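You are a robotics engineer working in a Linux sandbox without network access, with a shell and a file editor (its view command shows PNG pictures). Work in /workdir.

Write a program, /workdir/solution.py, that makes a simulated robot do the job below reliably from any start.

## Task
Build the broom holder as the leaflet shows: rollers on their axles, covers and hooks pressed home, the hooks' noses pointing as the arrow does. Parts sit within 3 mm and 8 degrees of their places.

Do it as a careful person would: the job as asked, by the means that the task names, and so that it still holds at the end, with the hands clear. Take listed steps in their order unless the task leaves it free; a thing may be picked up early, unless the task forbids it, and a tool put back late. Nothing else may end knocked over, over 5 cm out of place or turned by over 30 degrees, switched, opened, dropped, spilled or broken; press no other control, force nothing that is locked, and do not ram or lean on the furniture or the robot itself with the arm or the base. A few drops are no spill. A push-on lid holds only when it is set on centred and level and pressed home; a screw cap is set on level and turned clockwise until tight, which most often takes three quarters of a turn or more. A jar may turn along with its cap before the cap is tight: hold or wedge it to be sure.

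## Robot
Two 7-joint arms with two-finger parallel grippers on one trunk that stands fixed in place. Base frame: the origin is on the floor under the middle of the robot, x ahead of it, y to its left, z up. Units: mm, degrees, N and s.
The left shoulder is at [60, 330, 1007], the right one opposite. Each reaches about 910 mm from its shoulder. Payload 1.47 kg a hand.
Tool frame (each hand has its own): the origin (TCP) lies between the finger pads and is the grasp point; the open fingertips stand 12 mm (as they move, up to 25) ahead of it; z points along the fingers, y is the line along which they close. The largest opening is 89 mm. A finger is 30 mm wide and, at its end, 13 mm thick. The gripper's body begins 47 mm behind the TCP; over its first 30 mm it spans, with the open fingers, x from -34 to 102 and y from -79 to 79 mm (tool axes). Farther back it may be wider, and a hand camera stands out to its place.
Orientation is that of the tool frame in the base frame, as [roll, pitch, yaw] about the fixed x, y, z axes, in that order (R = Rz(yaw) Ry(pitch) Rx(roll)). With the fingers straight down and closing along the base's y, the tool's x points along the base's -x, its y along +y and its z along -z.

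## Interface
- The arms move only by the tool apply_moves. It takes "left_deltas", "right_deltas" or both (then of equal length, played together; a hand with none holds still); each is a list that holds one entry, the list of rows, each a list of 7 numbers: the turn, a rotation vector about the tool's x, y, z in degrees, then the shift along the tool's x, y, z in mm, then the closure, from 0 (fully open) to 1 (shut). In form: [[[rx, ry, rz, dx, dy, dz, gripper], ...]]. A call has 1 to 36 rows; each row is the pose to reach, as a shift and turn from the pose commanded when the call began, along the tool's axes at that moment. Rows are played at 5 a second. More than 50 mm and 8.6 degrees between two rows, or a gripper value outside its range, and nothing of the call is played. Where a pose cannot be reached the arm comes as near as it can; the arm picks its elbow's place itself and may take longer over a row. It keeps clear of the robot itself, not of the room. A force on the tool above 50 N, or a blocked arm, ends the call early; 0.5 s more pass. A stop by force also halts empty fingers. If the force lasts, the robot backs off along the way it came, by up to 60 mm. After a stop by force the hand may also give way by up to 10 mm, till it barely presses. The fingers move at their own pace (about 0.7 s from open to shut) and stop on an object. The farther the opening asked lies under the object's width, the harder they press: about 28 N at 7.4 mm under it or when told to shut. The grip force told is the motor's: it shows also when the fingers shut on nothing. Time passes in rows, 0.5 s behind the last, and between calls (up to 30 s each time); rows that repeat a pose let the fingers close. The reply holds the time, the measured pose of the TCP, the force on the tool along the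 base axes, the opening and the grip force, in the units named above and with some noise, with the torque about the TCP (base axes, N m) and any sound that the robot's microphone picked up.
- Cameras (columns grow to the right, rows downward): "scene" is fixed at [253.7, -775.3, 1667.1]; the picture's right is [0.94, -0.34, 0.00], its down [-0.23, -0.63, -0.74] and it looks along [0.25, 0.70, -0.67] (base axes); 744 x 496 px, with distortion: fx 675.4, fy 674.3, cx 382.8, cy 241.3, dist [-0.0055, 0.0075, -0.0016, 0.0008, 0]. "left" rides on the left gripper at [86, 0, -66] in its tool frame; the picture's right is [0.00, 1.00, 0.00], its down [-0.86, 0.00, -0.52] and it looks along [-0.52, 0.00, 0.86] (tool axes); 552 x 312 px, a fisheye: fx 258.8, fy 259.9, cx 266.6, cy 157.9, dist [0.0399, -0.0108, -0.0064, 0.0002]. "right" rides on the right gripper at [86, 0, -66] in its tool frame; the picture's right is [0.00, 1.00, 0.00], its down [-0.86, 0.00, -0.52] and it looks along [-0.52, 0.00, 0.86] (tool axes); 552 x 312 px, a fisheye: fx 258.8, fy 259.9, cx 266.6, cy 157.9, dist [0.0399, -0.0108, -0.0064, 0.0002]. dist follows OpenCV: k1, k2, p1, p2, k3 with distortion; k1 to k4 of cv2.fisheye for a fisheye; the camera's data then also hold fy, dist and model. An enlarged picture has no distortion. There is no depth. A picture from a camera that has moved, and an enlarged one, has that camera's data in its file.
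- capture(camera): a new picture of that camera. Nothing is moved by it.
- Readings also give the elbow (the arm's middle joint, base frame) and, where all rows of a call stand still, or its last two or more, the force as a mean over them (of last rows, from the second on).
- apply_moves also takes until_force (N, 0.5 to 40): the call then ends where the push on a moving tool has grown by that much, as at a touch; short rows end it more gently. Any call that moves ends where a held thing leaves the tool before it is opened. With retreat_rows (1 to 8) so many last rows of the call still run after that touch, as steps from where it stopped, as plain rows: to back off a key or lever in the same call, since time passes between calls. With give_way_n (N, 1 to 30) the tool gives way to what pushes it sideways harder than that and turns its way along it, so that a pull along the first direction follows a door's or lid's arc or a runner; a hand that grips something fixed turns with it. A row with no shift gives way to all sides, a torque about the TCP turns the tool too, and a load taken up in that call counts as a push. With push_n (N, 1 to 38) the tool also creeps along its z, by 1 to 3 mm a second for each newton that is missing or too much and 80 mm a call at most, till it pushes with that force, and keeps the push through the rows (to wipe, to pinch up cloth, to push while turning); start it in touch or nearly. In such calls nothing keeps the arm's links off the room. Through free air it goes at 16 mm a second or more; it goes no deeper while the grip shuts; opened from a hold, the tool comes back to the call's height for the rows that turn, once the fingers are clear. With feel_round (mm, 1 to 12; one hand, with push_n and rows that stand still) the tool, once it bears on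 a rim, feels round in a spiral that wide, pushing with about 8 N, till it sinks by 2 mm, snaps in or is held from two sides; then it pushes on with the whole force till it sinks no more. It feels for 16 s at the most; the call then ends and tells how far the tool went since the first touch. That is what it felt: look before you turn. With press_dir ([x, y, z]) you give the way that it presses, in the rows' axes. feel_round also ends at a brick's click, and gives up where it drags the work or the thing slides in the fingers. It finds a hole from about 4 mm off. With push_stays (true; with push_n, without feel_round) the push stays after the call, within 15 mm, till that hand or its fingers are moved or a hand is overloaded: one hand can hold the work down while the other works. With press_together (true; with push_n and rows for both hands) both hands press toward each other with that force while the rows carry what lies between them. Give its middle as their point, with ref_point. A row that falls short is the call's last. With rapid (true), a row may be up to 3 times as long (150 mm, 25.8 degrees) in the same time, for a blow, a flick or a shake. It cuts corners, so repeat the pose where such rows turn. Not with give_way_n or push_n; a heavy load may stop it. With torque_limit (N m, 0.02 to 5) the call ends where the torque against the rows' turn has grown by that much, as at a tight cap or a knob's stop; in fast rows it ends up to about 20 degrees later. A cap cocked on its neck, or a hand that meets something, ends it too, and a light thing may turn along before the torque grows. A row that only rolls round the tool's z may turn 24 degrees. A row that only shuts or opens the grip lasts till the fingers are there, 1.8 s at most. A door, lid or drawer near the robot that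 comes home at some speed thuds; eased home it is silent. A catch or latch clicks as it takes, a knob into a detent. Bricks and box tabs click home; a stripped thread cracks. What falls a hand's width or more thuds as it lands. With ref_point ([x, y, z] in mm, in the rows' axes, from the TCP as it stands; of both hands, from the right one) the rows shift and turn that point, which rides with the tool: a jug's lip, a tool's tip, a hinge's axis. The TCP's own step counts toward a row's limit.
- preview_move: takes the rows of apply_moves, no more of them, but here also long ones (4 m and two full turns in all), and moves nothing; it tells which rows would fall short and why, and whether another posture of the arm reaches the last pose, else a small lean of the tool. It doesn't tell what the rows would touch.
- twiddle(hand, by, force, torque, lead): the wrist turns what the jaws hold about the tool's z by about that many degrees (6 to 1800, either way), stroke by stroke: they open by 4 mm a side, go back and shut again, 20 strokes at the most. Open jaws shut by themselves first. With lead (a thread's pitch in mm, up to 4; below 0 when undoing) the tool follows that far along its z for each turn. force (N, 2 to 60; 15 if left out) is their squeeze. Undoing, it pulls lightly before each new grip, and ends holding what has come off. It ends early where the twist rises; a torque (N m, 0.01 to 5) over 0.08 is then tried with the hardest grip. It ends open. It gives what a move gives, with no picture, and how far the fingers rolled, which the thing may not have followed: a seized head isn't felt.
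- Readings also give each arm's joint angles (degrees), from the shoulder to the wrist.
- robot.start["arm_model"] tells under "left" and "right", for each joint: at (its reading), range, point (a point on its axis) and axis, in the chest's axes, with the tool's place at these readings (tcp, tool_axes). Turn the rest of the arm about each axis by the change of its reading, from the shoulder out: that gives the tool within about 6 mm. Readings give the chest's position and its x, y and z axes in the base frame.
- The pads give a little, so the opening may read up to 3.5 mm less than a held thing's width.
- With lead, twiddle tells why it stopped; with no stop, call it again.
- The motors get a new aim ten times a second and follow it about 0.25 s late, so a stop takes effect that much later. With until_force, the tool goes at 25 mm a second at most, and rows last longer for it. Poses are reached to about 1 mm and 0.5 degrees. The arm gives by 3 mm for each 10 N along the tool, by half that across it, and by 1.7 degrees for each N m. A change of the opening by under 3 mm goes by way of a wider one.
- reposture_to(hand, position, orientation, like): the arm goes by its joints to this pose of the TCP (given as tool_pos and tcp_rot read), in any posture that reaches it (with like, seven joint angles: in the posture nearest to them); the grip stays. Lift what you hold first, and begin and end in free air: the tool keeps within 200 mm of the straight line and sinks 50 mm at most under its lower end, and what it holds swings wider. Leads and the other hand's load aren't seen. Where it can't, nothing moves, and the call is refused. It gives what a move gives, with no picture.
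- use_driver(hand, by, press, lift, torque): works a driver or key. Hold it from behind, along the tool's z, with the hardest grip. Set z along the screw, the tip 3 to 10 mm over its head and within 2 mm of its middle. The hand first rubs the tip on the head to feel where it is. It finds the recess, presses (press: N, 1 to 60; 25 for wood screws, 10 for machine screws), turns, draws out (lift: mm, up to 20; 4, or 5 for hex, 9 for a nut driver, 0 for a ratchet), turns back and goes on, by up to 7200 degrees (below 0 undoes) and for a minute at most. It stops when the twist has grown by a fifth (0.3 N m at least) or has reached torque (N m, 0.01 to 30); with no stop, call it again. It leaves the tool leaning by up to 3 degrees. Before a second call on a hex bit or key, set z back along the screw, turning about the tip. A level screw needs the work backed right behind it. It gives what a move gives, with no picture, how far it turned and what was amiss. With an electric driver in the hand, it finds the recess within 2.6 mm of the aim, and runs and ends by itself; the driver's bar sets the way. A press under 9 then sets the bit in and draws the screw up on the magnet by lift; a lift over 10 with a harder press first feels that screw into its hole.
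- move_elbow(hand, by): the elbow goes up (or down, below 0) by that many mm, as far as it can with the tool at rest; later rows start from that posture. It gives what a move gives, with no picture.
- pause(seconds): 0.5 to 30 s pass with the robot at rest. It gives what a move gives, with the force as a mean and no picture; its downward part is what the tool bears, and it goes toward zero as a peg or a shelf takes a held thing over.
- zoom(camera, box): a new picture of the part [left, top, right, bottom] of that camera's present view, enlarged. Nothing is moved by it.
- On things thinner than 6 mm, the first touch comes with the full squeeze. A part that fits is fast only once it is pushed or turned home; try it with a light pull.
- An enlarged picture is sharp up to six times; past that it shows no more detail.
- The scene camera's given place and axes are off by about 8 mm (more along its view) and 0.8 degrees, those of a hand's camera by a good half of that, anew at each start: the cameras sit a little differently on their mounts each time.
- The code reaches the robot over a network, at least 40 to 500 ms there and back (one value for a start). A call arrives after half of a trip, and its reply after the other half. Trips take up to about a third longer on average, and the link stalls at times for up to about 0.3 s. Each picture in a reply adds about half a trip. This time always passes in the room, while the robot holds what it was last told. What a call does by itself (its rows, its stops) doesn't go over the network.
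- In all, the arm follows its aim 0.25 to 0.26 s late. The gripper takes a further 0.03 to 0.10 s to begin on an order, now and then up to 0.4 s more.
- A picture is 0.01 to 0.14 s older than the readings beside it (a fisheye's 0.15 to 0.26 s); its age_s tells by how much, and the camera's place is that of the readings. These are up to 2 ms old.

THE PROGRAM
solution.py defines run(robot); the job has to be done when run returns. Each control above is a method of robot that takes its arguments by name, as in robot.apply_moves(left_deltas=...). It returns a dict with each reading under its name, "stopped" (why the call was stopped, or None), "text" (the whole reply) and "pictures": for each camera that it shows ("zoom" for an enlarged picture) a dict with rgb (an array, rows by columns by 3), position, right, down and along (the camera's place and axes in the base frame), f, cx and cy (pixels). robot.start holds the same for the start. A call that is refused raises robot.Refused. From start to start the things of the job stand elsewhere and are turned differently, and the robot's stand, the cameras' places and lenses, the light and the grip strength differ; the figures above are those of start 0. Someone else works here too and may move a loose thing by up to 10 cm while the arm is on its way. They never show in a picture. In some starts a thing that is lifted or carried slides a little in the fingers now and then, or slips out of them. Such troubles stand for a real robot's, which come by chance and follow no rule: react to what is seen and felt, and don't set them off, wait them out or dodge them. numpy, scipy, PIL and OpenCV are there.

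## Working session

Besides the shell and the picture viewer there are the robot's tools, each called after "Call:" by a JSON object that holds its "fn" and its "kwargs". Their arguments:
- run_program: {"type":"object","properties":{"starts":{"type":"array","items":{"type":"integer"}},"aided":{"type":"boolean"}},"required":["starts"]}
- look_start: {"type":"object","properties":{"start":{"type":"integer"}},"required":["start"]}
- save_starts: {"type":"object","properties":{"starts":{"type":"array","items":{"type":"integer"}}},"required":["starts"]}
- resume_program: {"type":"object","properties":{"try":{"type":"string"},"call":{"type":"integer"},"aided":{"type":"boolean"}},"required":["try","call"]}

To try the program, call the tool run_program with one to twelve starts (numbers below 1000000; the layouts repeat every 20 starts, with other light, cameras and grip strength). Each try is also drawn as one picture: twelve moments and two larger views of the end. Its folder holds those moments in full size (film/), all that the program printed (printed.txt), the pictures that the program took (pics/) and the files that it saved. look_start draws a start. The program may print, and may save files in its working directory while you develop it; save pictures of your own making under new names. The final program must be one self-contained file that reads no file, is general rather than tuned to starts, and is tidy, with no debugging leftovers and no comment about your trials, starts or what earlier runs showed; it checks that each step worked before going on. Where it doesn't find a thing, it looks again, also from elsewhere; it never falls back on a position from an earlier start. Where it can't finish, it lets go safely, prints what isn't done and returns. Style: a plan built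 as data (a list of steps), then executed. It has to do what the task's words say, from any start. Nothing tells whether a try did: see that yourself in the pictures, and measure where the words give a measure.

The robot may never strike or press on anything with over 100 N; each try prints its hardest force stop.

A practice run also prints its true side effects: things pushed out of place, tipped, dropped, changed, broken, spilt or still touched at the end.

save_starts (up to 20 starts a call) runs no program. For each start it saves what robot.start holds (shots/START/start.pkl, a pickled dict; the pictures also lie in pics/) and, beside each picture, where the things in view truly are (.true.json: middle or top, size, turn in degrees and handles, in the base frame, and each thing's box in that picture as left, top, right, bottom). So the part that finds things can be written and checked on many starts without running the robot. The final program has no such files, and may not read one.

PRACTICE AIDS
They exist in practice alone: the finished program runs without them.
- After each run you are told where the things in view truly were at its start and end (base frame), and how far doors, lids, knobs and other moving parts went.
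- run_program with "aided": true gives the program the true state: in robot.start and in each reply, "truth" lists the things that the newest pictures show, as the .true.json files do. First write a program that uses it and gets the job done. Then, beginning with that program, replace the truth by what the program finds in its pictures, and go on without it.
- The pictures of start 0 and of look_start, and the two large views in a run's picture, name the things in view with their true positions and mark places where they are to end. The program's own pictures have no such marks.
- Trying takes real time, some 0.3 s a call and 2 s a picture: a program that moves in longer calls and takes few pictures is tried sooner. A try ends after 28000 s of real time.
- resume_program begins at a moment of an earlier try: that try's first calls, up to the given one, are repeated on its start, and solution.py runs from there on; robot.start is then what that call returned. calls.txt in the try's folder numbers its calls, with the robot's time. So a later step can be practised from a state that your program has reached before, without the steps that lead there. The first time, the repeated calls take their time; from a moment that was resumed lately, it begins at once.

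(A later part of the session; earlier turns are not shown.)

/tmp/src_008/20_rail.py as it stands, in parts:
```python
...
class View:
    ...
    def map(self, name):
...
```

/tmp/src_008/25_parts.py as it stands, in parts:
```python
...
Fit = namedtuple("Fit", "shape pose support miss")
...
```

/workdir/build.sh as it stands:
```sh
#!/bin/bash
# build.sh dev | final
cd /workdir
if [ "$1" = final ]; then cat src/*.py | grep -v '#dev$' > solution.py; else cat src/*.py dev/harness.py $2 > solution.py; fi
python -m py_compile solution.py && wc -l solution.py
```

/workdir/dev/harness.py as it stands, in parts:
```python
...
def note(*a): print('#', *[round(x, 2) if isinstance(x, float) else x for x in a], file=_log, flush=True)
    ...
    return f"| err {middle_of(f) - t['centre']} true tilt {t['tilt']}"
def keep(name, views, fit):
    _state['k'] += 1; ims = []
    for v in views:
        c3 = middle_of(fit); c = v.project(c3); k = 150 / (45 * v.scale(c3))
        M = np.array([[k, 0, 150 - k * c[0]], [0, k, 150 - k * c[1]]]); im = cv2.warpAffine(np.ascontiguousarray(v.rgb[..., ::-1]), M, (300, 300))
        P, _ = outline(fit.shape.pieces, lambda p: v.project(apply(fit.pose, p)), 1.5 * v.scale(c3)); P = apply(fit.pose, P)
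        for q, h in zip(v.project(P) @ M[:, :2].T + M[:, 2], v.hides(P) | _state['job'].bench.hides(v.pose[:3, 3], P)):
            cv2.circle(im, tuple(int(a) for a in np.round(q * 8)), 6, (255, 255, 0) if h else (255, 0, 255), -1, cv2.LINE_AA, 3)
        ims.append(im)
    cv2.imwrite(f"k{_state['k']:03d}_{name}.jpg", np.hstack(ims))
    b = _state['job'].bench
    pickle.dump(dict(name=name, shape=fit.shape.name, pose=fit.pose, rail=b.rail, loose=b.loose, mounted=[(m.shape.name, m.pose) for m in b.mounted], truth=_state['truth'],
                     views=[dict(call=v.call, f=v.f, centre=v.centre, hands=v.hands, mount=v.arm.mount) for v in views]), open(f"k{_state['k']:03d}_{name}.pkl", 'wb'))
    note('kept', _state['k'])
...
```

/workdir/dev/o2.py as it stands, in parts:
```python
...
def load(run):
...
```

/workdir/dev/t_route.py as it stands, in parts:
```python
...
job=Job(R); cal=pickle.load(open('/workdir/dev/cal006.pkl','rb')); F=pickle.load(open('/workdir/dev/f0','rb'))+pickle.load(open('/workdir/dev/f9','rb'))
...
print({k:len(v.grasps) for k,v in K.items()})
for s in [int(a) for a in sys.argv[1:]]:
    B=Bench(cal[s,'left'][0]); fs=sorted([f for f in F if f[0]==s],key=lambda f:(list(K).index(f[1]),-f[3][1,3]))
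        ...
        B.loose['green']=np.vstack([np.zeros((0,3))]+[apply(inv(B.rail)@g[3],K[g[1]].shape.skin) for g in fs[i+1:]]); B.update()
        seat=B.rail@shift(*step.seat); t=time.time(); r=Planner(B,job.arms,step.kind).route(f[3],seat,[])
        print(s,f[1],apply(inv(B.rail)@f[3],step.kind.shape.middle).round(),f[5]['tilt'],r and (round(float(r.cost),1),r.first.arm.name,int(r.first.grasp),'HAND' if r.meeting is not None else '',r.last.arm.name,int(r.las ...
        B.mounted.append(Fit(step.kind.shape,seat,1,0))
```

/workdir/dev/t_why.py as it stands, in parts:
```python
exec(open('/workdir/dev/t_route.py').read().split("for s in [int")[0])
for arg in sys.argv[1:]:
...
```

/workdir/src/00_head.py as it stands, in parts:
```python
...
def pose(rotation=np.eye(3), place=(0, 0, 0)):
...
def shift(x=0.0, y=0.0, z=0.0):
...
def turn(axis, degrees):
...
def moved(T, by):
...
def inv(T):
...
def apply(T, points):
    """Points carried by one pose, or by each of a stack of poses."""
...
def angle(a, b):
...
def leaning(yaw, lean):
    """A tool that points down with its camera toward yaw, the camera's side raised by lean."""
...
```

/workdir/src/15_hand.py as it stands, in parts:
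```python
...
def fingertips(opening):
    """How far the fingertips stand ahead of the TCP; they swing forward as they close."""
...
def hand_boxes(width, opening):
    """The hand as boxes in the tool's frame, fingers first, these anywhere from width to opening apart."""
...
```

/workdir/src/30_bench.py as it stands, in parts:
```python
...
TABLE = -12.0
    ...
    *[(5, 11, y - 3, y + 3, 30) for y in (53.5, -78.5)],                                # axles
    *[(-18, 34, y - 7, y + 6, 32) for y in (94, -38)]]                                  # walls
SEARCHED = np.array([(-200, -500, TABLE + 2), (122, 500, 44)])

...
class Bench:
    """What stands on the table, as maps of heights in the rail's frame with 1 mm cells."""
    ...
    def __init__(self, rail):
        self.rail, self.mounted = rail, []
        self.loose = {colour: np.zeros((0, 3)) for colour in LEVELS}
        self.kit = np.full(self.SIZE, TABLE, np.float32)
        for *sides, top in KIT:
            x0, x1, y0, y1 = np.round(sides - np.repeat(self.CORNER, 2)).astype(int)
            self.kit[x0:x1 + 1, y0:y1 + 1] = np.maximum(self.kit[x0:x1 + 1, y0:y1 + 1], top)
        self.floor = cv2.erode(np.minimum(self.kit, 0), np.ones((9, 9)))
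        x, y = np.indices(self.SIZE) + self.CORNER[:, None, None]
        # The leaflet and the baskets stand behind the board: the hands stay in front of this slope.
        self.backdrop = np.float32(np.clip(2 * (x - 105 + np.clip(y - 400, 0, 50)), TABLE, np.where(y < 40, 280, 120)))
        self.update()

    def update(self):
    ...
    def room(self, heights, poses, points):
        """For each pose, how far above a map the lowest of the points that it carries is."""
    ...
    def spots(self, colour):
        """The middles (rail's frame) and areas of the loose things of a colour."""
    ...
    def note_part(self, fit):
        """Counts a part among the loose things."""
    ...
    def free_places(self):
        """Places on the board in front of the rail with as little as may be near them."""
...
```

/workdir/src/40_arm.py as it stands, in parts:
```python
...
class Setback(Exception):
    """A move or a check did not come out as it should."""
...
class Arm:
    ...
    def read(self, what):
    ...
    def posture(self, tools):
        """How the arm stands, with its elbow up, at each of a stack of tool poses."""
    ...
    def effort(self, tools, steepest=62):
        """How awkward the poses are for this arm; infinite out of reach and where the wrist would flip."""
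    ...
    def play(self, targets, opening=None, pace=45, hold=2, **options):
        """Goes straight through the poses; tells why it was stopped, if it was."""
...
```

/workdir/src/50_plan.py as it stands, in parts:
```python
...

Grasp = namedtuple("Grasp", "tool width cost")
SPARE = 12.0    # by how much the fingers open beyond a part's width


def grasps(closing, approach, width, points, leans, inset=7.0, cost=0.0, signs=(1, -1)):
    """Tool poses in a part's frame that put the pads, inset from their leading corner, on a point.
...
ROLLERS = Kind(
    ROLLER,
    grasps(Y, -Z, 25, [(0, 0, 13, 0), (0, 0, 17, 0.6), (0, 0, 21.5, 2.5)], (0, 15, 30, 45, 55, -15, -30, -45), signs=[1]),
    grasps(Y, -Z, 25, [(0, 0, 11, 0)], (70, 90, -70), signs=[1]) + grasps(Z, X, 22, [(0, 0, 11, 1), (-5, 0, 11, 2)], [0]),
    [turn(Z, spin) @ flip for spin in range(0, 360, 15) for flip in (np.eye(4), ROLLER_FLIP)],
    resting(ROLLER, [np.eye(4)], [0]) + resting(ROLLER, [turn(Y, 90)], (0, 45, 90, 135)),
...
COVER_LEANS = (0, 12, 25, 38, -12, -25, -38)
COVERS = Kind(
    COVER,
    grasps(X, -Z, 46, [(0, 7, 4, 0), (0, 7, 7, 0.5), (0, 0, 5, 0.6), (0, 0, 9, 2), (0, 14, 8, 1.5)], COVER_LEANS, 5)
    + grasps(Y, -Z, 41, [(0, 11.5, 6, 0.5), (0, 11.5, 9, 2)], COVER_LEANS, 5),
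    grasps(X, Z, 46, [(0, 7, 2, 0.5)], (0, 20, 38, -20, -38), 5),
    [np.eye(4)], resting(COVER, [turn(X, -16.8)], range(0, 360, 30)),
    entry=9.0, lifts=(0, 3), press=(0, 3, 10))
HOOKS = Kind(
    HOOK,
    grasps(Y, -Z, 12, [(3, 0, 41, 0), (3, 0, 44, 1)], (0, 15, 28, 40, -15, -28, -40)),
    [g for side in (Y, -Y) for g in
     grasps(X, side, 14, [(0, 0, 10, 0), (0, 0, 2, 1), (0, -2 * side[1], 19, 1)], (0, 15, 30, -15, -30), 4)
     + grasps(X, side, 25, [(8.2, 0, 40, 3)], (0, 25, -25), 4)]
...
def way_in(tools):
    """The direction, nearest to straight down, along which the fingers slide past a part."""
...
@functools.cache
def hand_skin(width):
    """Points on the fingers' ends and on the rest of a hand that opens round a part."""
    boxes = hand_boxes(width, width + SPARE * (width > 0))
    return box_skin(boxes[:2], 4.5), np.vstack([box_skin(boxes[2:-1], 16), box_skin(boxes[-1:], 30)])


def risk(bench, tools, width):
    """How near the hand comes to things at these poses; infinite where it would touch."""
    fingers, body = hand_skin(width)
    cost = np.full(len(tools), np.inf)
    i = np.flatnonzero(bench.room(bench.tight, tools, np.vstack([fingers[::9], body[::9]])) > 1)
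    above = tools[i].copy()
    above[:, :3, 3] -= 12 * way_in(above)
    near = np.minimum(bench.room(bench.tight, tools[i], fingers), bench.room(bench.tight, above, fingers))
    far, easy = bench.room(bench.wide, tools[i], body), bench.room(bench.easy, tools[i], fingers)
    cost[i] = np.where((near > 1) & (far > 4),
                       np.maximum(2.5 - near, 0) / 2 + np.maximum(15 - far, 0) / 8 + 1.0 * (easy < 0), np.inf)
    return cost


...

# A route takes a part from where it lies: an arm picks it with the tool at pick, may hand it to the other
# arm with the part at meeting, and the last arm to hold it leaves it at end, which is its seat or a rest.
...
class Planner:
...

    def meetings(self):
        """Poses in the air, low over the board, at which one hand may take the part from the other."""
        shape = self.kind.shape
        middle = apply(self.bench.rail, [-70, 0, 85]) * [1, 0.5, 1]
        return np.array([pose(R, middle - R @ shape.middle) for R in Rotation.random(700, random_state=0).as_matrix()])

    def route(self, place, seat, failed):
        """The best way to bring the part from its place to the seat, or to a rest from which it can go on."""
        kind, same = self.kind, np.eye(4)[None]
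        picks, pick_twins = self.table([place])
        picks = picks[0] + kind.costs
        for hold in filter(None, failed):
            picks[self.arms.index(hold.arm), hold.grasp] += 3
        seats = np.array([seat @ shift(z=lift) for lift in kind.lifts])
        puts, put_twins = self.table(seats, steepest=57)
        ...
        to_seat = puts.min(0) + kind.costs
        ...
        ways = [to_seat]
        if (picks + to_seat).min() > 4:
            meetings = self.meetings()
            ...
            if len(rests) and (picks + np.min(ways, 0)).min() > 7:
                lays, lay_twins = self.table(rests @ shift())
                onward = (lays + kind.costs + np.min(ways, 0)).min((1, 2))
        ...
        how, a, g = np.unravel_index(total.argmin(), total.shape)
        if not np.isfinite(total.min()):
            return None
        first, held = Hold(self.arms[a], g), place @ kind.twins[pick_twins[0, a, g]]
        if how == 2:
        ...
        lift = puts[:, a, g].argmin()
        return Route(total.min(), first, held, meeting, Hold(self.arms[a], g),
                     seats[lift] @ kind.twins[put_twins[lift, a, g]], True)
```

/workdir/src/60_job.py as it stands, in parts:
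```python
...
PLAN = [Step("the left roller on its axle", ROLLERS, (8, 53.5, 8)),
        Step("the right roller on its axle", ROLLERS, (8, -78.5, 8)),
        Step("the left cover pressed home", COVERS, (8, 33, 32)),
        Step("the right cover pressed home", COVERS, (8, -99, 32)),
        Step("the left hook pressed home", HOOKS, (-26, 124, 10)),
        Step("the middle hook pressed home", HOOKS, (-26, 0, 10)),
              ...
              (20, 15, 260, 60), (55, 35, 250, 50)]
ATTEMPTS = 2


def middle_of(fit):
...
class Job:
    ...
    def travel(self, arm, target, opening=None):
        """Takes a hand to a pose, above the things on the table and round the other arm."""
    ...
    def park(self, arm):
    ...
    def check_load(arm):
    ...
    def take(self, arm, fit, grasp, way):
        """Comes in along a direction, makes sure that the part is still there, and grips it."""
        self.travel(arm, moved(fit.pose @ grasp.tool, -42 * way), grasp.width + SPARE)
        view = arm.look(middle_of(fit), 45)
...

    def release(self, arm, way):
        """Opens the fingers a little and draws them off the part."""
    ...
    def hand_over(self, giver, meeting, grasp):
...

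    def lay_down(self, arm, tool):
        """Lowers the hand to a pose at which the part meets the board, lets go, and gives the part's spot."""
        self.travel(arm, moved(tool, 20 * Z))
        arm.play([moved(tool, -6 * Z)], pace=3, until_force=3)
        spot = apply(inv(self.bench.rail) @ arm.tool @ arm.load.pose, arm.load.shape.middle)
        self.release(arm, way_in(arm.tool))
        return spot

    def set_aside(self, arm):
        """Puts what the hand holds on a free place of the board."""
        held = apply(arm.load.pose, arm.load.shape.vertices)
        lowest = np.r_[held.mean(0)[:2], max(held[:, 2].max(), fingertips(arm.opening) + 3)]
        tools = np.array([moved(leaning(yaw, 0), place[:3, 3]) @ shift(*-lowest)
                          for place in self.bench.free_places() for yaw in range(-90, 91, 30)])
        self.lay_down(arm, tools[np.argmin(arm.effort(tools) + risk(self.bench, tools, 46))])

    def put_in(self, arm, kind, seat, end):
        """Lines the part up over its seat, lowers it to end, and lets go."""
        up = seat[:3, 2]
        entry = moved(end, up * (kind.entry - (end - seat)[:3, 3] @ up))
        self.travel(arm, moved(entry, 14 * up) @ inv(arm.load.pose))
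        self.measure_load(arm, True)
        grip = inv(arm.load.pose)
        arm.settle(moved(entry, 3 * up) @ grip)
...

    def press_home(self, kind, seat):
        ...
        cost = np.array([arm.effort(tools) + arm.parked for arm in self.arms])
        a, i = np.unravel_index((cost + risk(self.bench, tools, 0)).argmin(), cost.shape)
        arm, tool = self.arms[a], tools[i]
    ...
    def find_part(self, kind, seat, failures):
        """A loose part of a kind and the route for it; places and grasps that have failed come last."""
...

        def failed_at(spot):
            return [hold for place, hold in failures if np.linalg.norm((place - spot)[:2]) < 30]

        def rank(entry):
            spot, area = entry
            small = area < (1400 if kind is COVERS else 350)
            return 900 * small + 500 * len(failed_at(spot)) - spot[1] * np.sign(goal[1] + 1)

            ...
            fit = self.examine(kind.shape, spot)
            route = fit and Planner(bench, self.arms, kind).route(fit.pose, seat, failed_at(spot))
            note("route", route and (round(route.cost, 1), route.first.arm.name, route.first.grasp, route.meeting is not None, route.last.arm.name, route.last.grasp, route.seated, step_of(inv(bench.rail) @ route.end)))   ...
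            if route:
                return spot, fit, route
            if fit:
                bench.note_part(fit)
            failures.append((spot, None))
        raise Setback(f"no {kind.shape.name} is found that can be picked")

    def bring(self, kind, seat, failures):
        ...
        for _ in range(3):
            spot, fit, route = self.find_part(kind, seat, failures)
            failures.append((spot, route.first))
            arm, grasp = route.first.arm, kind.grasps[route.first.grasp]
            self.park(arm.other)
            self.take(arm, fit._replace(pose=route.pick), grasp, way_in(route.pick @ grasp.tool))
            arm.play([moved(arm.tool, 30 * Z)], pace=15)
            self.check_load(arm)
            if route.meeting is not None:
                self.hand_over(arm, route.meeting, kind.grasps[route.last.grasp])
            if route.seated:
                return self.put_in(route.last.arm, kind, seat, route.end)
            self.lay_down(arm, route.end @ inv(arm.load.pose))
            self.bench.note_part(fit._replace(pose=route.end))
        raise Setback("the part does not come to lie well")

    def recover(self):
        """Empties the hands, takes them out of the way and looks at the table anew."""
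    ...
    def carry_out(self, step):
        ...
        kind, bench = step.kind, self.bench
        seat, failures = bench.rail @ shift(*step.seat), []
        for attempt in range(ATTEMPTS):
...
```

View /tmp/m.jpg

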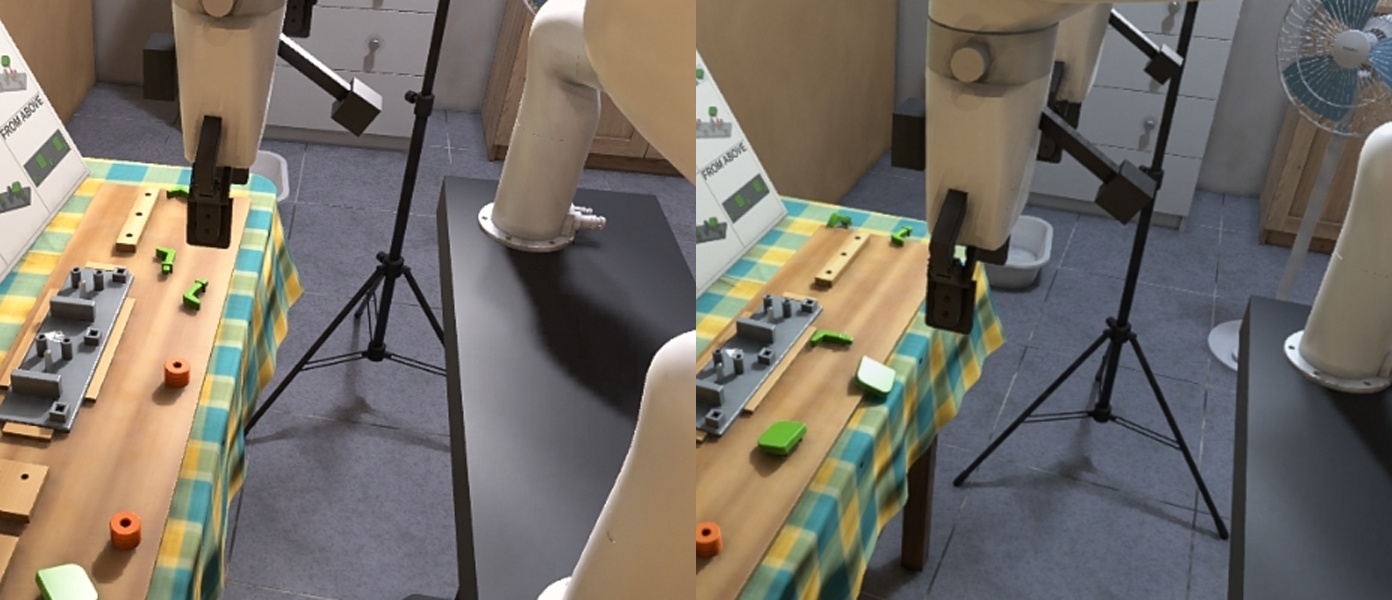

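```bash
cd /workdir && python - <<'E'
def between(a,b,new):
    global s
    i=s.index(a); j=s.index(b,i) if b else len(s); s=s[:i]+new+s[j:]
p='src/30_bench.py'; s=open(p).read()
s=s.replace('''    *[(-18, 34, y - 7, y + 6, 32) for y in (94, -38)]]                                  # walls
''','''    *[(-18, 34, y - 7, y + 6, 32) for y in (94, -38)],                                  # walls
    (86, 104, 268, 412, 6), (142, 390, 60, 420, 55), (72, 390, 432, 700, 130)]          # post and baskets
''')
between('        # The leaflet and the baskets','        self.update()','''        self.leaflet = np.float32(np.where(y < 40, np.clip(2 * (x - 92), TABLE, 280), TABLE))
''')
s=s.replace('self.backdrop','self.leaflet')
open(p,'w').write(s)

p='src/50_plan.py'; s=open(p).read()
s=s.replace('''Grasp = namedtuple("Grasp", "tool width cost")
SPARE = 12.0    # by how much the fingers open beyond a part's width
''','''SPARE = 12.0    # by how much the fingers open beyond a part's width
Grasp = namedtuple("Grasp", "tool width cost spare", defaults=[SPARE])
''')
s=s.replace('''    + grasps(Y, -Z, 41, [(0, 11.5, 6, 0.5), (0, 11.5, 9, 2)], COVER_LEANS, 5),
''','''    + grasps(Y, -Z, 41, [(0, 11.5, 6, 0.5), (0, 11.5, 9, 2)], COVER_LEANS, 5)
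    + grasps(*apply(turn(X, 14), [Y, -Z]), 41, [(0, 11.5, 5, 1.5), (6, 11.5, 6, 2.5), (-6, 11.5, 6, 2.5)], COVER_LEANS, 6),
''')
s=s.replace('''def hand_skin(width):
    """Points on the fingers' ends and on the rest of a hand that opens round a part."""
    boxes = hand_boxes(width, width + SPARE * (width > 0))''','''def hand_skin(width, spare):
    """Points on the fingers' ends and on the rest of a hand that opens round a part."""
    boxes = hand_boxes(width, width + spare)''')
s=s.replace('def risk(bench, tools, width):','def risk(bench, tools, width, spare=SPARE):').replace('hand_skin(width)\n','hand_skin(width, spare)\n')
between('# A route takes','    def meetings(self','''# A route takes a part from where it lies: an arm grips it at pick, may hand it to the other arm at meeting,
# and the last arm to hold it leaves it at end: its seat, a rest, or (None) any free place.
Hold = namedtuple("Hold", "arm grasp")
Route = namedtuple("Route", "cost first pick meeting last end seated")


class Planner:
    """Chooses arms and grasps; it shuns tool poses that are like the failed ones."""

    def __init__(self, bench, arms, kind, failed):
        self.bench, self.arms, self.kind, self.failed = bench, arms, kind, failed

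    def costs(self, tools, widths, spare=SPARE, steepest=62):
        """What it costs each arm to grip at each pose."""
        cost = np.array([arm.effort(tools, steepest) for arm in self.arms])
        for width in set(widths):
            i = np.flatnonzero((widths == width) & np.isfinite(cost).any(0))
            cost[:, i] += risk(self.bench, tools[i], width, spare)
        for tool in self.failed:
            cost += 3 * np.all(np.abs(tools - tool) < [0.3, 0.3, 0.3, 12], axis=(1, 2))
        return cost

    def table(self, places, twins=None, steepest=62):
        """The cost of holding the part at each place, by place, arm and grasp; and the twin to use."""
        kind = self.kind
        twins = kind.twins if twins is None else twins
        tools = np.asarray(places)[:, None, None] @ twins[:, None] @ kind.tools
        cost = self.costs(tools.reshape(-1, 4, 4), np.broadcast_to(kind.widths, tools.shape[:3]).ravel(), SPARE, steepest)
        cost = cost.reshape(2, *tools.shape[:3]).transpose(1, 0, 3, 2)
        return cost.min(3), cost.argmin(3)

''')
between('    def route(self','        seats = np.array','''    def fetch(self, place):
        """The best of all grips that get the part out of a tight spot."""
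        shape = self.kind.shape
        middle, skin = apply(place, shape.middle), apply(place, shape.skin[::len(shape.skin) // 600 + 1])
        frames = np.array([moved(leaning(yaw, lean) @ turn(X, roll), middle) for yaw, lean, roll in
                           itertools.product(range(0, 360, 12), range(-36, 49, 12), (-15, 0, 15))])
        found = []
        for frame in frames[np.isfinite([arm.effort(frames @ shift(z=-20)) for arm in self.arms]).any(0)]:
            points = apply(inv(frame), skin)
            for aside, depth in itertools.product(range(-20, 21, 5), np.arange(-8, 12, 2.5)):
                beyond = np.maximum(np.abs(points[:, 0] - aside) - 15, points[:, 2] - depth)
                held, near = points[beyond < -2.5], points[beyond < 1.5]
                if len(held) < 25:
                    continue
                low, high = held[:, 1].min(), held[:, 1].max()
                pads = held[held[:, 1] < low + 0.7], held[held[:, 1] > high - 0.7]
                skew = np.linalg.norm((pads[0].mean(0) - pads[1].mean(0))[::2]) / (high - low)
                taper = np.ptp(near[:, 1]) - (high - low)
                if skew < 0.35 and taper < 1.5:
                    width = round(high - low + 1)
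                    found.append((frame @ shift(aside, (low + high) / 2, depth - fingertips(width)), width,
                                  4 * skew + taper + abs(aside) / 15 + max(5 - depth + np.vstack(pads)[:, 2].mean(), 0) / 2))
        if not found:
            return None
        tools, widths, doubts = map(np.array, zip(*found))
        cost = self.costs(tools, widths + widths % 2, 6) + doubts
        a, i = np.unravel_index(cost.argmin(), cost.shape)
        hold = Hold(self.arms[a], Grasp(inv(place) @ tools[i], widths[i], 0, 7))
        return Route(cost.min() + 9, hold, place, None, hold, None, False)

    def best(self, place, seat):
        routes = [self.route(place, seat)]
        if routes[0].cost > 11:
            routes.append(self.fetch(place))
        return min((route for route in routes if route and np.isfinite(route.cost)), key=lambda r: r.cost, default=None)

    def route(self, place, seat):
        """The best way to bring the part from its place to the seat, or to a rest from which it can go on."""
        kind, same = self.kind, np.eye(4)[None]
        picks, pick_twins = self.table([place])
        picks = picks[0] + kind.costs
''')
s=s.replace('''        if not np.isfinite(total.min()):
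            return None
        first, held = Hold(self.arms[a], g), place''','''        first, held = Hold(self.arms[a], kind.grasps[g]), place''')
s=s.replace('Route(total.min(), first, held, meeting, Hold(self.arms[a], g),','Route(total.min(), first, held, meeting, Hold(self.arms[a], kind.grasps[g]),')
s=s.replace("        if (picks + to_seat).min() > 4:","        if np.isfinite(picks).any() and (picks + to_seat).min() > 4:")
s=s.replace("self.table(rests @ shift())","self.table(rests)")
open(p,'w').write(s)

p='src/60_job.py'; s=open(p).read()
s=s.replace('risk(self.bench, tools, 0))','risk(self.bench, tools, 0, 0))')
s=s.replace("-42 * way), grasp.width + SPARE)","-42 * way), grasp.width + grasp.spare)")
between('    def lay_down(self','    def put_in(self','''    def lay_down(self, arm, tool):
        """Lowers the hand to a pose at which the part meets the board, and lets go."""
        self.travel(arm, moved(tool, 20 * Z))
        arm.play([moved(tool, -6 * Z)], pace=3, until_force=3)
        left = arm.load._replace(pose=arm.tool @ arm.load.pose)
        self.release(arm, way_in(arm.tool))
        self.bench.note_part(left)

    def set_aside(self, arm):
        """Puts what the hand holds on a free place of the board, leaning as it is or upright."""
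        width, tools, spare = round(arm.opening), [], []
        points = np.vstack([apply(arm.load.pose, arm.load.shape.vertices), *hand_skin(width, SPARE)])
        for attitude in (pose(arm.tool[:3, :3]), leaning(0, 0)):
            part = apply(attitude @ arm.load.pose, arm.load.shape.vertices)
            lowest = min(part[:, 2].min(), apply(attitude, points[len(part):])[:, 2].min() - 1.5)
            for place, yaw in itertools.product(self.bench.free_places(), range(0, 360, 20)):
                tools.append(place @ turn(Z, yaw) @ shift(*-part.mean(0)[:2], -lowest) @ attitude)
                spare.append(part[:, 2].min() - lowest + (attitude[2, 2] == -1))
        tools = np.array(tools)
        cost = np.minimum(arm.effort(tools), 50) + np.minimum(risk(self.bench, shift(z=3) @ tools, width), 20) + spare
        self.lay_down(arm, tools[cost.argmin()])

''')
s=s.replace('''        def failed_at(spot):
            return [hold for place, hold in failures if np.linalg.norm((place - spot)[:2]) < 30]

''','')
s=s.replace('''            return 900 * small + 500 * len(failed_at(spot)) - spot[1]''','''            failed = sum(np.linalg.norm((place - spot)[:2]) < 30 for place in failures.spots)
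            return 900 * small + 500 * failed - spot[1]''')
s=s.replace("Planner(bench, self.arms, kind).route(fit.pose, seat, failed_at(spot))","Planner(bench, self.arms, kind, failures.tools).best(fit.pose, seat)")
between('            note("route"','            if route:','''            note("route", tell(route))  #dev
            failures.spots.append(spot)
''')
s=s.replace('''                return spot, fit, route
''','''                return fit, route
''').replace('''            failures.append((spot, None))
''','')
between('            spot, fit, route = self.find_part','        raise Setback("the part does not come','''            fit, route = self.find_part(kind, seat, failures)
            arm, grasp = route.first
            failures.tools.append(route.pick @ grasp.tool)
            self.park(arm.other)
            self.take(arm, fit._replace(pose=route.pick), grasp, way_in(route.pick @ grasp.tool))
            arm.play([moved(arm.tool, 30 * Z)], pace=15)
            self.check_load(arm)
            if route.meeting is not None:
                self.hand_over(arm, route.meeting, route.last.grasp)
            if route.seated:
                return self.put_in(route.last.arm, kind, seat, route.end)
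            if route.end is None:
                self.set_aside(arm)
            else:
                self.lay_down(arm, route.end @ inv(arm.load.pose))
''')
s=s.replace("shift(*step.seat), []","shift(*step.seat), Failures([], [])")
s=s.replace('ATTEMPTS = 2\n','ATTEMPTS = 2\nFailures = namedtuple("Failures", "spots tools")    # where picks have been tried, and how\n')
open(p,'w').write(s)

p='dev/harness.py'; s=open(p).read()
s=s.replace('def keep(','''def tell(r):
    if not r: return None
    def g(h): return h.arm.name[0] + ':' + str(next((i for k in (ROLLERS, COVERS, HOOKS) for i, x in enumerate(k.grasps) if x is h.grasp), 'w%d' % h.grasp.width))
    return f"{r.cost:.1f} {g(r.first)} {'HAND ' + g(r.last) if r.meeting is not None else ''} {'seat' if r.seated else 'FETCH' if r.end is None else 'REST'} lean {angle((r.pick @ r.first.grasp.tool)[:3, 2], -Z):.0f}" + (f"/{angle((r.end @ r.last.grasp.tool)[:3, 2], -Z):.0f} z {r.end[2, 3]:.0f}" if r.end is not None else '')
def keep(''')
open(p,'w').write(s)
p='dev/t_route.py'; s=open(p).read()
s=s.replace("Planner(B,job.arms,step.kind).route(f[3],seat,[])","Planner(B,job.arms,step.kind,[]).best(f[3],seat)")
i=s.index("r and (round"); j=s.index(",round(time.time()-t,1))"); s=s[:i]+"tell(r)"+s[j:]
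s=s.replace("for s in [int","H=open('/workdir/dev/harness.py').read(); exec(H[H.index('def tell'):H.index('def keep')])\nfor s in [int")
open(p,'w').write(s)
E
(python dev/t_route.py 0 2 3 6 7 8 > /tmp/r1.txt 2>&1 &  python dev/t_route.py 9 12 13 15 17 18 > /tmp/r2.txt 2>&1; wait); cat /tmp/r1.txt /tmp/r2.txt | tr -d "'," | tr -s ' '
```

```text
{roller: 31 cover: 150 hook: 112}
0 roller [-146. 328. 11.] 0 2.9 l:5 seat lean 14/15 z 779 0.3
0 roller [ -3. 181. 11.] 0 4.0 l:14 seat lean 31/30 z 779 0.2
0 cover [-103. 402. -5.] 17 5.7 l:98 REST lean 2/3 z 771 16.9
0 cover [ 56. 230. 5.] 12 5.4 l:51 seat lean 32/25 z 794 5.9
0 hook [ -90. -221. 7.] 92 7.2 r:64 HAND l:18 seat lean 2/15 z 772 10.5
0 hook [ 35. -230. 7.] 92 11.6 r:w35 FETCH lean 36 3.5
0 hook [ 38. -273. 7.] 92 5.8 r:64 HAND l:5 seat lean 2/28 z 772 3.9
2 roller [-66. 175. 11.] 0 3.1 l:5 seat lean 15/15 z 778 0.2
2 roller [ 81. 140. 3.] 32 2.9 l:3 seat lean 18/45 z 778 0.1
2 cover [-151. 345. 6.] 12 1.3 l:5 seat lean 33/25 z 796 0.1
2 cover [102. 233. 3.] 34 10.5 l:w54 FETCH lean 19 2.1
2 hook [-154. -21. 7.] 91 6.8 r:79 HAND l:14 seat lean 2/0 z 772 3.0
2 hook [ -77. -186. 8.] 92 5.7 l:79 HAND r:16 seat lean 1/28 z 771 3.0
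2 hook [ 47. -295. 8.] 92 7.9 r:75 HAND l:12 seat lean 16/28 z 771 3.8
3 roller [-117. 355. 12.] 0 2.4 l:5 seat lean 14/15 z 779 0.3
3 roller [-104. 63. 11.] 0 2.5 r:2 seat lean 30/30 z 779 0.3
3 cover [ 3. 385. -0.] 28 3.3 l:86 seat lean 15/25 z 797 0.1
3 cover [-87. 252. 7.] 17 2.8 l:35 seat lean 17/0 z 797 0.1
3 hook [-128. -123. 7.] 92 5.0 l:79 HAND r:17 seat lean 2/40 z 772 4.3
3 hook [ -65. -126. 9.] 98 10.6 r:w14 FETCH lean 12 10.7
3 hook [ 15. -354. 7.] 92 9.6 r:w54 FETCH lean 0 4.1
6 roller [ 18. 173. 11.] 0 3.9 l:10 seat lean 29/30 z 779 0.2
6 roller [-144. -35. 11.] 0 2.2 r:6 seat lean 28/30 z 779 0.3
6 cover [ 94. 214. -6.] 17 11.1 l:w39 FETCH lean 24 8.7
6 cover [-116. 54. 6.] 17 1.5 r:1 seat lean 5/12 z 794 0.1
6 hook [-148. -121. 7.] 92 5.8 l:79 HAND r:16 seat lean 3/28 z 772 4.0
6 hook [ -65. -161. 7.] 92 6.9 r:79 HAND l:4 seat lean 1/15 z 772 3.7
6 hook [ -55. -358. 8.] 92 7.9 r:74 HAND l:13 seat lean 2/40 z 772 4.1
7 roller [ -1. 397. -1.] 0 2.6 l:5 seat lean 16/15 z 779 0.3
7 roller [ 80. 216. 0.] 90 10.4 l:w28 FETCH lean 12 3.7
7 cover [-111. 398. -6.] 17 2.6 l:14 seat lean 22/0 z 797 0.1
7 cover [-84. 234. 6.] 17 2.3 l:11 seat lean 25/12 z 794 0.1
7 hook [-129. -10. 7.] 92 6.4 l:64 HAND r:17 seat lean 2/40 z 772 4.0
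7 hook [-126. -277. 8.] 92 6.3 l:79 HAND r:15 seat lean 3/15 z 772 4.1
7 hook [ 39. -322. 7.] 92 5.5 r:64 HAND l:4 seat lean 2/15 z 772 3.6
8 roller [-99. 184. 12.] 0 2.3 r:2 seat lean 30/30 z 779 0.3
8 roller [ 83. 140. 6.] 90 7.7 l:22 seat lean 14/30 z 775 2.3
8 cover [-70. 396. -5.] 17 6.8 l:60 REST lean 5/5 z 771 7.5
8 cover [-154. 372. 1.] 28 5.7 l:76 seat lean 20/38 z 797 5.9
8 hook [-162. -66. 4.] 68 6.4 l:92 HAND r:23 seat lean 16/28 z 772 4.8
8 hook [ 41. -245. 6.] 92 6.7 r:64 HAND l:4 seat lean 2/15 z 772 4.8
8 hook [ -82. -399. -5.] 92 6.5 r:38 HAND l:23 seat lean 0/28 z 772 4.5
{roller: 31 cover: 150 hook: 112}
9 roller [-105. 385. 3.] 29 4.8 l:10 seat lean 8/30 z 783 1.6
9 roller [-106. 276. 10.] 0 6.7 r:11 seat lean 43/45 z 783 1.1
9 cover [-106. 120. 5.] 17 9.4 l:w56 FETCH lean 0 19.0
9 cover [-156. -23. 1.] 27 9.6 r:w55 FETCH lean 15 12.0
9 hook [-82. -70. 7.] 92 8.0 l:85 HAND r:17 seat lean 12/40 z 773 8.1
9 hook [ -71. -372. 6.] 90 7.2 r:67 HAND l:5 seat lean 15/28 z 773 3.5
9 hook [ 44. -386. -2.] 53 12.2 r:w13 FETCH lean 19 1.8
12 roller [-60. 277. 11.] 0 3.8 l:13 seat lean 17/15 z 782 0.2
12 roller [-56. 173. 11.] 0 4.3 l:14 seat lean 30/30 z 779 1.3
12 cover [ 55. 383. -1.] 5 13.0 l:w44 FETCH lean 19 3.5
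12 cover [ 89. 119. -1.] 4 10.0 l:w55 FETCH lean 12 2.4
12 hook [-72. -60. 9.] 97 8.6 l:92 HAND r:24 seat lean 21/40 z 772 4.5
12 hook [-110. -315. 7.] 92 7.0 r:79 REST lean 2/2 z 770 4.7
12 hook [ -56. -378. 13.] 0 0.3 r:15 seat lean 15/15 z 772 0.0
13 roller [-25. 388. -2.] 0 3.7 l:14 seat lean 29/30 z 779 0.3
13 roller [-143. 223. 11.] 0 2.3 r:6 seat lean 29/30 z 779 0.3
13 cover [-157. 316. 1.] 39 3.4 r:47 seat lean 14/25 z 797 0.1
13 cover [ 50. 174. 6.] 17 4.9 l:38 seat lean 55/38 z 797 5.9
13 hook [-110. -126. 8.] 92 10.4 r:97 REST lean 1/2 z 770 5.3
13 hook [-144. -149. 7.] 92 6.1 r:64 HAND l:4 seat lean 5/15 z 772 4.2
13 hook [ 58. -165. 7.] 92 10.0 r:76 HAND l:13 seat lean 33/40 z 772 4.9
15 roller [-106. 287. 10.] 0 5.4 l:15 seat lean 46/45 z 782 1.1
15 roller [-77. -10. 11.] 0 4.2 r:2 seat lean 32/30 z 779 1.1
15 cover [-150. 355. 2.] 25 9.4 l:w55 FETCH lean 15 10.5
15 cover [-131. 54. 6.] 17 3.0 r:2 seat lean 9/25 z 794 0.0
15 hook [ -67. -214. 7.] 92 10.1 r:w46 FETCH lean 0 2.5
15 hook [ -76. -297. 7.] 92 6.7 r:64 HAND l:5 seat lean 2/28 z 772 2.3
15 hook [ 40. -316. 7.] 68 10.3 r:w15 FETCH lean 12 1.9
17 roller [-124. 253. 11.] 0 1.8 l:6 seat lean 29/30 z 779 0.2
17 roller [-128. 38. 11.] 0 2.4 r:6 seat lean 30/30 z 779 0.2
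17 cover [-92. 323. 6.] 17 1.2 l:39 seat lean 4/12 z 794 0.1
17 cover [ 82. 299. 8.] 5 2.6 l:7 seat lean 5/0 z 794 0.1
17 hook [-125. -116. 7.] 92 5.2 l:79 HAND r:16 seat lean 4/28 z 772 4.8
17 hook [ -69. -174. 6.] 92 4.7 l:79 HAND r:15 seat lean 1/15 z 772 3.9
17 hook [ -66. -341. 7.] 92 5.8 r:79 HAND l:4 seat lean 1/15 z 772 3.9
18 roller [-67. 273. 10.] 0 3.1 l:5 seat lean 15/15 z 779 0.2
18 roller [-101. -37. 11.] 0 3.3 r:2 seat lean 29/30 z 779 0.3
18 cover [ 47. 206. 6.] 18 6.0 l:30 seat lean 9/25 z 797 4.2
18 cover [-147. 55. 4.] 26 5.2 r:85 seat lean 14/12 z 797 5.6
18 hook [-136. -184. 7.] 92 7.4 r:79 HAND l:14 seat lean 2/0 z 772 5.1
18 hook [-102. -259. 7.] 92 7.6 r:64 REST lean 2/2 z 770 4.7
18 hook [ -93. -325. 7.] 92 6.0 r:64 HAND l:4 seat lean 3/15 z 772 4.1
```

```bash
cd /workdir && cat > /tmp/w.py <<'E'
exec(open('/workdir/dev/t_route.py').read().split("for s in [int")[0])
s,n=9,2
B=Bench(cal[s,'left'][0]); kind=COVERS
for st_ in PLAN[:n]: B.mounted.append(Fit(st_.kind.shape,B.rail@shift(*st_.seat),1,0))
B.update(); seat=B.rail@shift(*PLAN[n].seat); P=Planner(B,job.arms,kind,[])
puts=P.table(np.array([seat@shift(z=l) for l in kind.lifts]),steepest=57)[0].min(0)
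print([{int(i):round(float(p[i]),1) for i in np.flatnonzero(np.isfinite(p[:kind.seating]))} for p in puts])
rests=(B.free_places()[:1,None]@kind.rests).reshape(-1,4,4); lays=P.table(rests)[0].min(0)
print([np.flatnonzero(np.isfinite(p)).tolist() for p in lays])
for g in (98,101,104,105,108,111):
    t=(seat@shift(z=3)@kind.tools[g])[None]; r=(rests[0]@kind.tools[g])[None]; w=kind.widths[g]
    print(g,[a.posture(t).stretch.round() for a in job.arms],[a.effort(t) for a in job.arms],'seat',B.room(B.tight,t,hand_skin(w,12)[0]),B.room(B.wide,t,hand_skin(w,12)[1]),'rest',B.room(B.tight,r,hand_skin(w,12)[0]),B.room(B.wide,r,hand_skin(w,12)[1]))
E
python /tmp/w.py
```

```text
{'roller': 31, 'cover': 150, 'hook': 112}
[{76: 3.5, 83: 3.5, 86: 0.6, 87: 1.5, 93: 0.6, 94: 1.5, 121: 2.7, 122: 2.1}, {75: 3.1, 76: 3.1, 82: 3.1, 83: 3.1, 86: 1.1, 87: 1.3, 93: 1.1, 94: 1.3, 121: 1.6}]
[[0, 1, 2, 3, 5, 7, 8, 9, 10, 11, 12, 14, 15, 16, 17, 18, 19, 21, 22, 23, 24, 25, 26, 28, 29, 30, 31, 32, 33, 35, 37, 38, 39, 40, 41, 42, 43, 44, 45, 46, 47, 48, 49, 50, 51, 52, 53, 54, 55, 56, 57, 58, 59, 60, 61, 62, 63, 64, 65, 66, 67, 68, 69, 98, 105, 106, 109, 112, 113, 116, 119, 126, 127, 130, 133, 134, 137], [0, 1, 2, 3, 5, 7, 8, 9, 10, 11, 12, 14, 15, 16, 17, 18, 19, 21, 22, 23, 24, 25, 26, 28, 29, 30, 31, 32, 33, 35, 37, 38, 39, 40, 41, 42, 43, 44, 45, 46, 47, 48, 49, 50, 51, 52, 53, 54, 55, 56, 57, 58, 59, 60, 61, 62, 63, 64, 65, 66, 67, 68, 69, 98, 105, 106, 109, 112, 113, 116, 119, 126, 127, 130, 133, 134, 137]]
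98 [array([713.]), array([668.])] [array([inf]), array([inf])] seat [-2.78] [39.32] rest [2.72] [40.24]
101 [array([865.]), array([829.])] [array([inf]), array([inf])] seat [6.39] [-31.63] rest [-0.31] [23.78]
104 [array([585.]), array([570.])] [array([inf]), array([inf])] seat [6.39] [27.96] rest [-0.31] [27.72]
105 [array([718.]), array([673.])] [array([inf]), array([inf])] seat [-1.78] [42.4] rest [3.68] [41.19]
108 [array([870.]), array([835.])] [array([inf]), array([inf])] seat [-4.73] [-30.63] rest [0.64] [24.74]
111 [array([590.]), array([570.])] [array([inf]), array([inf])] seat [-2.17] [23.25] rest [0.64] [28.68]
```

```bash
cd /workdir && python - <<'E'
p='src/50_plan.py'; s=open(p).read()
s=s.replace('''41, [(0, 11.5, 5, 1.5), (6, 11.5, 6, 2.5), (-6, 11.5, 6, 2.5)], COVER_LEANS, 6),''','''41,
             [(0, 11.5, 6, 1.5), (0, 11.5, 8, 2), (7, 11.5, 7.5, 2.8), (-7, 11.5, 7.5, 2.8)], COVER_LEANS, 6),''')
s=s.replace("4 * skew + taper + abs(aside) / 15 +","4 * skew + taper + abs(aside) / 15 + width / 40 +").replace("cost.min() + 9, hold","cost.min() + 9, hold")
open(p,'w').write(s)
E
(python dev/t_route.py 9 0 > /tmp/r1.txt 2>&1 &  python dev/t_route.py 15 6 > /tmp/r2.txt 2>&1; wait); cat /tmp/r1.txt /tmp/r2.txt | tr -d "'," | tr -s ' ' | grep -v roller; ./build.sh dev
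```

```text
9 cover [-106. 120. 5.] 17 6.7 l:136 seat lean 38/40 z 798 18.6
9 cover [-156. -23. 1.] 27 9.9 r:145 REST lean 4/25 z 772 7.3
9 hook [-82. -70. 7.] 92 8.0 l:85 HAND r:17 seat lean 12/40 z 773 9.5
9 hook [ -71. -372. 6.] 90 7.2 r:67 HAND l:5 seat lean 15/28 z 773 4.1
9 hook [ 44. -386. -2.] 53 12.6 r:w13 FETCH lean 19 3.0
0 cover [-103. 402. -5.] 17 6.3 l:128 seat lean 25/28 z 794 8.2
0 cover [ 56. 230. 5.] 12 5.4 l:51 seat lean 32/25 z 794 7.7
0 hook [ -90. -221. 7.] 92 7.2 r:64 HAND l:18 seat lean 2/15 z 772 6.0
0 hook [ 35. -230. 7.] 92 12.2 r:w8 FETCH lean 12 3.9
0 hook [ 38. -273. 7.] 92 5.8 r:64 HAND l:5 seat lean 2/28 z 772 5.0
15 cover [-150. 355. 2.] 25 10.7 l:w55 FETCH lean 15 26.6
15 cover [-131. 54. 6.] 17 3.0 r:2 seat lean 9/25 z 794 0.1
15 hook [ -67. -214. 7.] 92 11.3 r:w46 FETCH lean 0 4.2
15 hook [ -76. -297. 7.] 92 6.7 r:64 HAND l:5 seat lean 2/28 z 772 8.8
15 hook [ 40. -316. 7.] 68 10.7 r:w15 FETCH lean 12 2.9
6 cover [ 94. 214. -6.] 17 8.6 l:107 REST lean 25/25 z 771 8.1
6 cover [-116. 54. 6.] 17 1.5 r:1 seat lean 5/12 z 794 0.1
6 hook [-148. -121. 7.] 92 5.8 l:79 HAND r:16 seat lean 3/28 z 772 4.4
6 hook [ -65. -161. 7.] 92 6.9 r:79 HAND l:4 seat lean 1/15 z 772 4.0
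6 hook [ -55. -358. 8.] 92 7.9 r:74 HAND l:13 seat lean 2/40 z 772 4.5
1566 solution.py
```

Call:
{"fn": "run_program", "kwargs": {"starts": [17,18,3,7], "aided": true}}

```text
start 17: the program ran to its end; ended at 860 s after 412 calls; force stops 0; side effects: none; picture: runs/010_start17/film.png
truly, at the start (base frame, mm): orange roller middle [462.0, 107.0, 773.0], turned 39.0 degrees; orange roller middle [465.0, 323.0, 773.0], turned -95.0 degrees; green roller cover middle [498.0, 393.0, 768.0], turned 40.0 degrees; green roller cover middle [672.0, 369.0, 770.0], turned -154.0 degrees; green hook middle [465.0, -47.0, 769.0], turned -112.0 degrees; green hook middle [525.0, -271.0, 769.0], turned 144.0 degrees; green hook middle [521.0, -104.0, 769.0], turned 91.0 degrees; holder kit board middle [545.0, 70.0, 763.0], turned -90.0 degrees; holder rail middle [590.0, 70.0, 778.0], turned -90.0 degrees; white post middle [685.0, 410.0, 759.0], turned -178.0 degrees
truly, at the end (base frame, mm): orange roller middle [599.0, -9.0, 781.0], turned -162.0 degrees; orange roller middle [598.0, 123.0, 781.0], turned -148.0 degrees; green roller cover middle [598.0, 114.0, 794.0], turned -90.0 degrees; green roller cover middle [599.0, -18.0, 794.0], turned -90.0 degrees; green hook middle [571.0, 193.0, 797.0], turned -90.0 degrees; green hook middle [572.0, -55.0, 797.0], turned -89.0 degrees; green hook middle [572.0, 69.0, 797.0], turned -93.0 degrees; bell foot middle [682.0, 521.0, 781.0], turned -91.0 degrees; white post middle [685.0, 410.0, 759.0], turned -178.0 degrees
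the right roller on its axle: the part is no longer where it was

start 18: the program ran to its end; ended at 897 s after 423 calls; force stops 0; side effects: holder hook on the floor; picture: runs/010_start18/film.png
truly, at the start (base frame, mm): orange roller middle [622.0, 392.0, 773.0], turned -54.0 degrees; orange roller middle [589.0, 82.0, 773.0], turned -53.0 degrees; green roller cover middle [736.0, 326.0, 768.0], turned 174.0 degrees; green roller cover middle [543.0, 175.0, 766.0], turned 99.0 degrees; green hook middle [589.0, -140.0, 769.0], turned 19.0 degrees; green hook middle [554.0, -64.0, 769.0], turned 115.0 degrees; green hook middle [597.0, -206.0, 769.0], turned -65.0 degrees
truly, at the end (base frame, mm): orange roller middle [699.0, 175.0, 781.0], turned -145.0 degrees; orange roller middle [698.0, 42.0, 781.0], turned -54.0 degrees; green roller cover middle [699.0, 165.0, 794.0], turned -91.0 degrees; green roller cover middle [698.0, 33.0, 794.0], turned -91.0 degrees; green hook middle [701.0, -1.0, 776.0], turned -89.0 degrees; green hook middle [672.0, 245.0, 797.0], turned -90.0 degrees; green hook middle [367.0, -423.0, 6.0], turned 8.0 degrees
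the middle hook pressed home: the part is not in the fingers
the middle hook pressed home: the part is not seen well in the fingers
not done: the middle hook pressed home
the right hook pressed home: the part is not on its seat
the right hook pressed home: no hook is found that can be picked
not done: the right hook pressed home

start 3: the program ran to its end; ended at 1014 s after 478 calls; force stops 0; side effects: none; picture: runs/010_start3/film.png
truly, at the start (base frame, mm): orange roller middle [536.0, 133.0, 773.0], turned -20.0 degrees; orange roller middle [523.0, 425.0, 773.0], turned -21.0 degrees; green roller cover middle [644.0, 455.0, 763.0], turned -18.0 degrees; green roller cover middle [553.0, 321.0, 768.0], turned -43.0 degrees; green hook middle [654.0, -285.0, 769.0], turned 67.0 degrees; green hook middle [575.0, -57.0, 771.0], turned -29.0 degrees; green hook middle [512.0, -54.0, 769.0], turned 124.0 degrees; holder kit board middle [595.0, 70.0, 763.0], turned -90.0 degrees; holder rail middle [640.0, 70.0, 778.0], turned -90.0 degrees; holder leaflet middle [838.0, -134.0, 883.0], turned -87.0 degrees
truly, at the end (base frame, mm): orange roller middle [649.0, -7.0, 781.0], turned 91.0 degrees; orange roller middle [649.0, 125.0, 781.0], turned -155.0 degrees; green roller cover middle [649.0, 115.0, 794.0], turned -90.0 degrees; green roller cover middle [649.0, -17.0, 794.0], turned -90.0 degrees; green hook middle [622.0, -53.0, 797.0], turned -89.0 degrees; green hook middle [622.0, 71.0, 797.0], turned -89.0 degrees; green hook middle [622.0, 195.0, 797.0], turned -90.0 degrees; bell foot middle [732.0, 521.0, 781.0], turned -91.0 degrees; white post middle [735.0, 410.0, 759.0], turned -178.0 degrees
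the middle hook pressed home: the part is not seen well in the fingers

start 7: the program ran to its end; ended at 1061 s after 459 calls; force stops 0; side effects: none; picture: runs/010_start7/film.png
truly, at the start (base frame, mm): orange roller middle [638.0, 467.0, 761.0], turned 6.0 degrees; orange roller middle [721.0, 286.0, 762.0], turned -83.0 degrees; green roller cover middle [528.0, 468.0, 756.0], turned 110.0 degrees; green roller cover middle [555.0, 304.0, 768.0], turned 135.0 degrees; green hook middle [515.0, -208.0, 769.0], turned 7.0 degrees; green hook middle [511.0, 59.0, 769.0], turned -65.0 degrees; green hook middle [680.0, -253.0, 769.0], turned -73.0 degrees; holder kit board middle [595.0, 70.0, 763.0], turned -90.0 degrees; holder rail middle [640.0, 70.0, 778.0], turned -90.0 degrees; holder leaflet middle [852.0, -130.0, 883.0], turned -98.0 degrees; white post middle [735.0, 410.0, 759.0], turned -178.0 degrees; bell foot middle [732.0, 521.0, 781.0], turned -91.0 degrees
truly, at the end (base frame, mm): orange roller middle [649.0, 123.0, 781.0], turned -173.0 degrees; orange roller middle [541.0, -30.0, 774.0], turned -180.0 degrees; green roller cover middle [649.0, -19.0, 794.0], turned -90.0 degrees; green roller cover middle [649.0, 113.0, 794.0], turned -90.0 degrees; green hook middle [622.0, 68.0, 797.0], turned -91.0 degrees; green hook middle [621.0, 193.0, 797.0], turned -90.0 degrees; green hook middle [622.0, -55.0, 797.0], turned -89.0 degrees; bell foot middle [732.0, 521.0, 781.0], turned -91.0 degrees; white post middle [735.0, 410.0, 759.0], turned -178.0 degrees
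the right roller on its axle: the part is no longer where it was
the right roller on its axle: the part does not come to lie well
not done: the right roller on its axle
```

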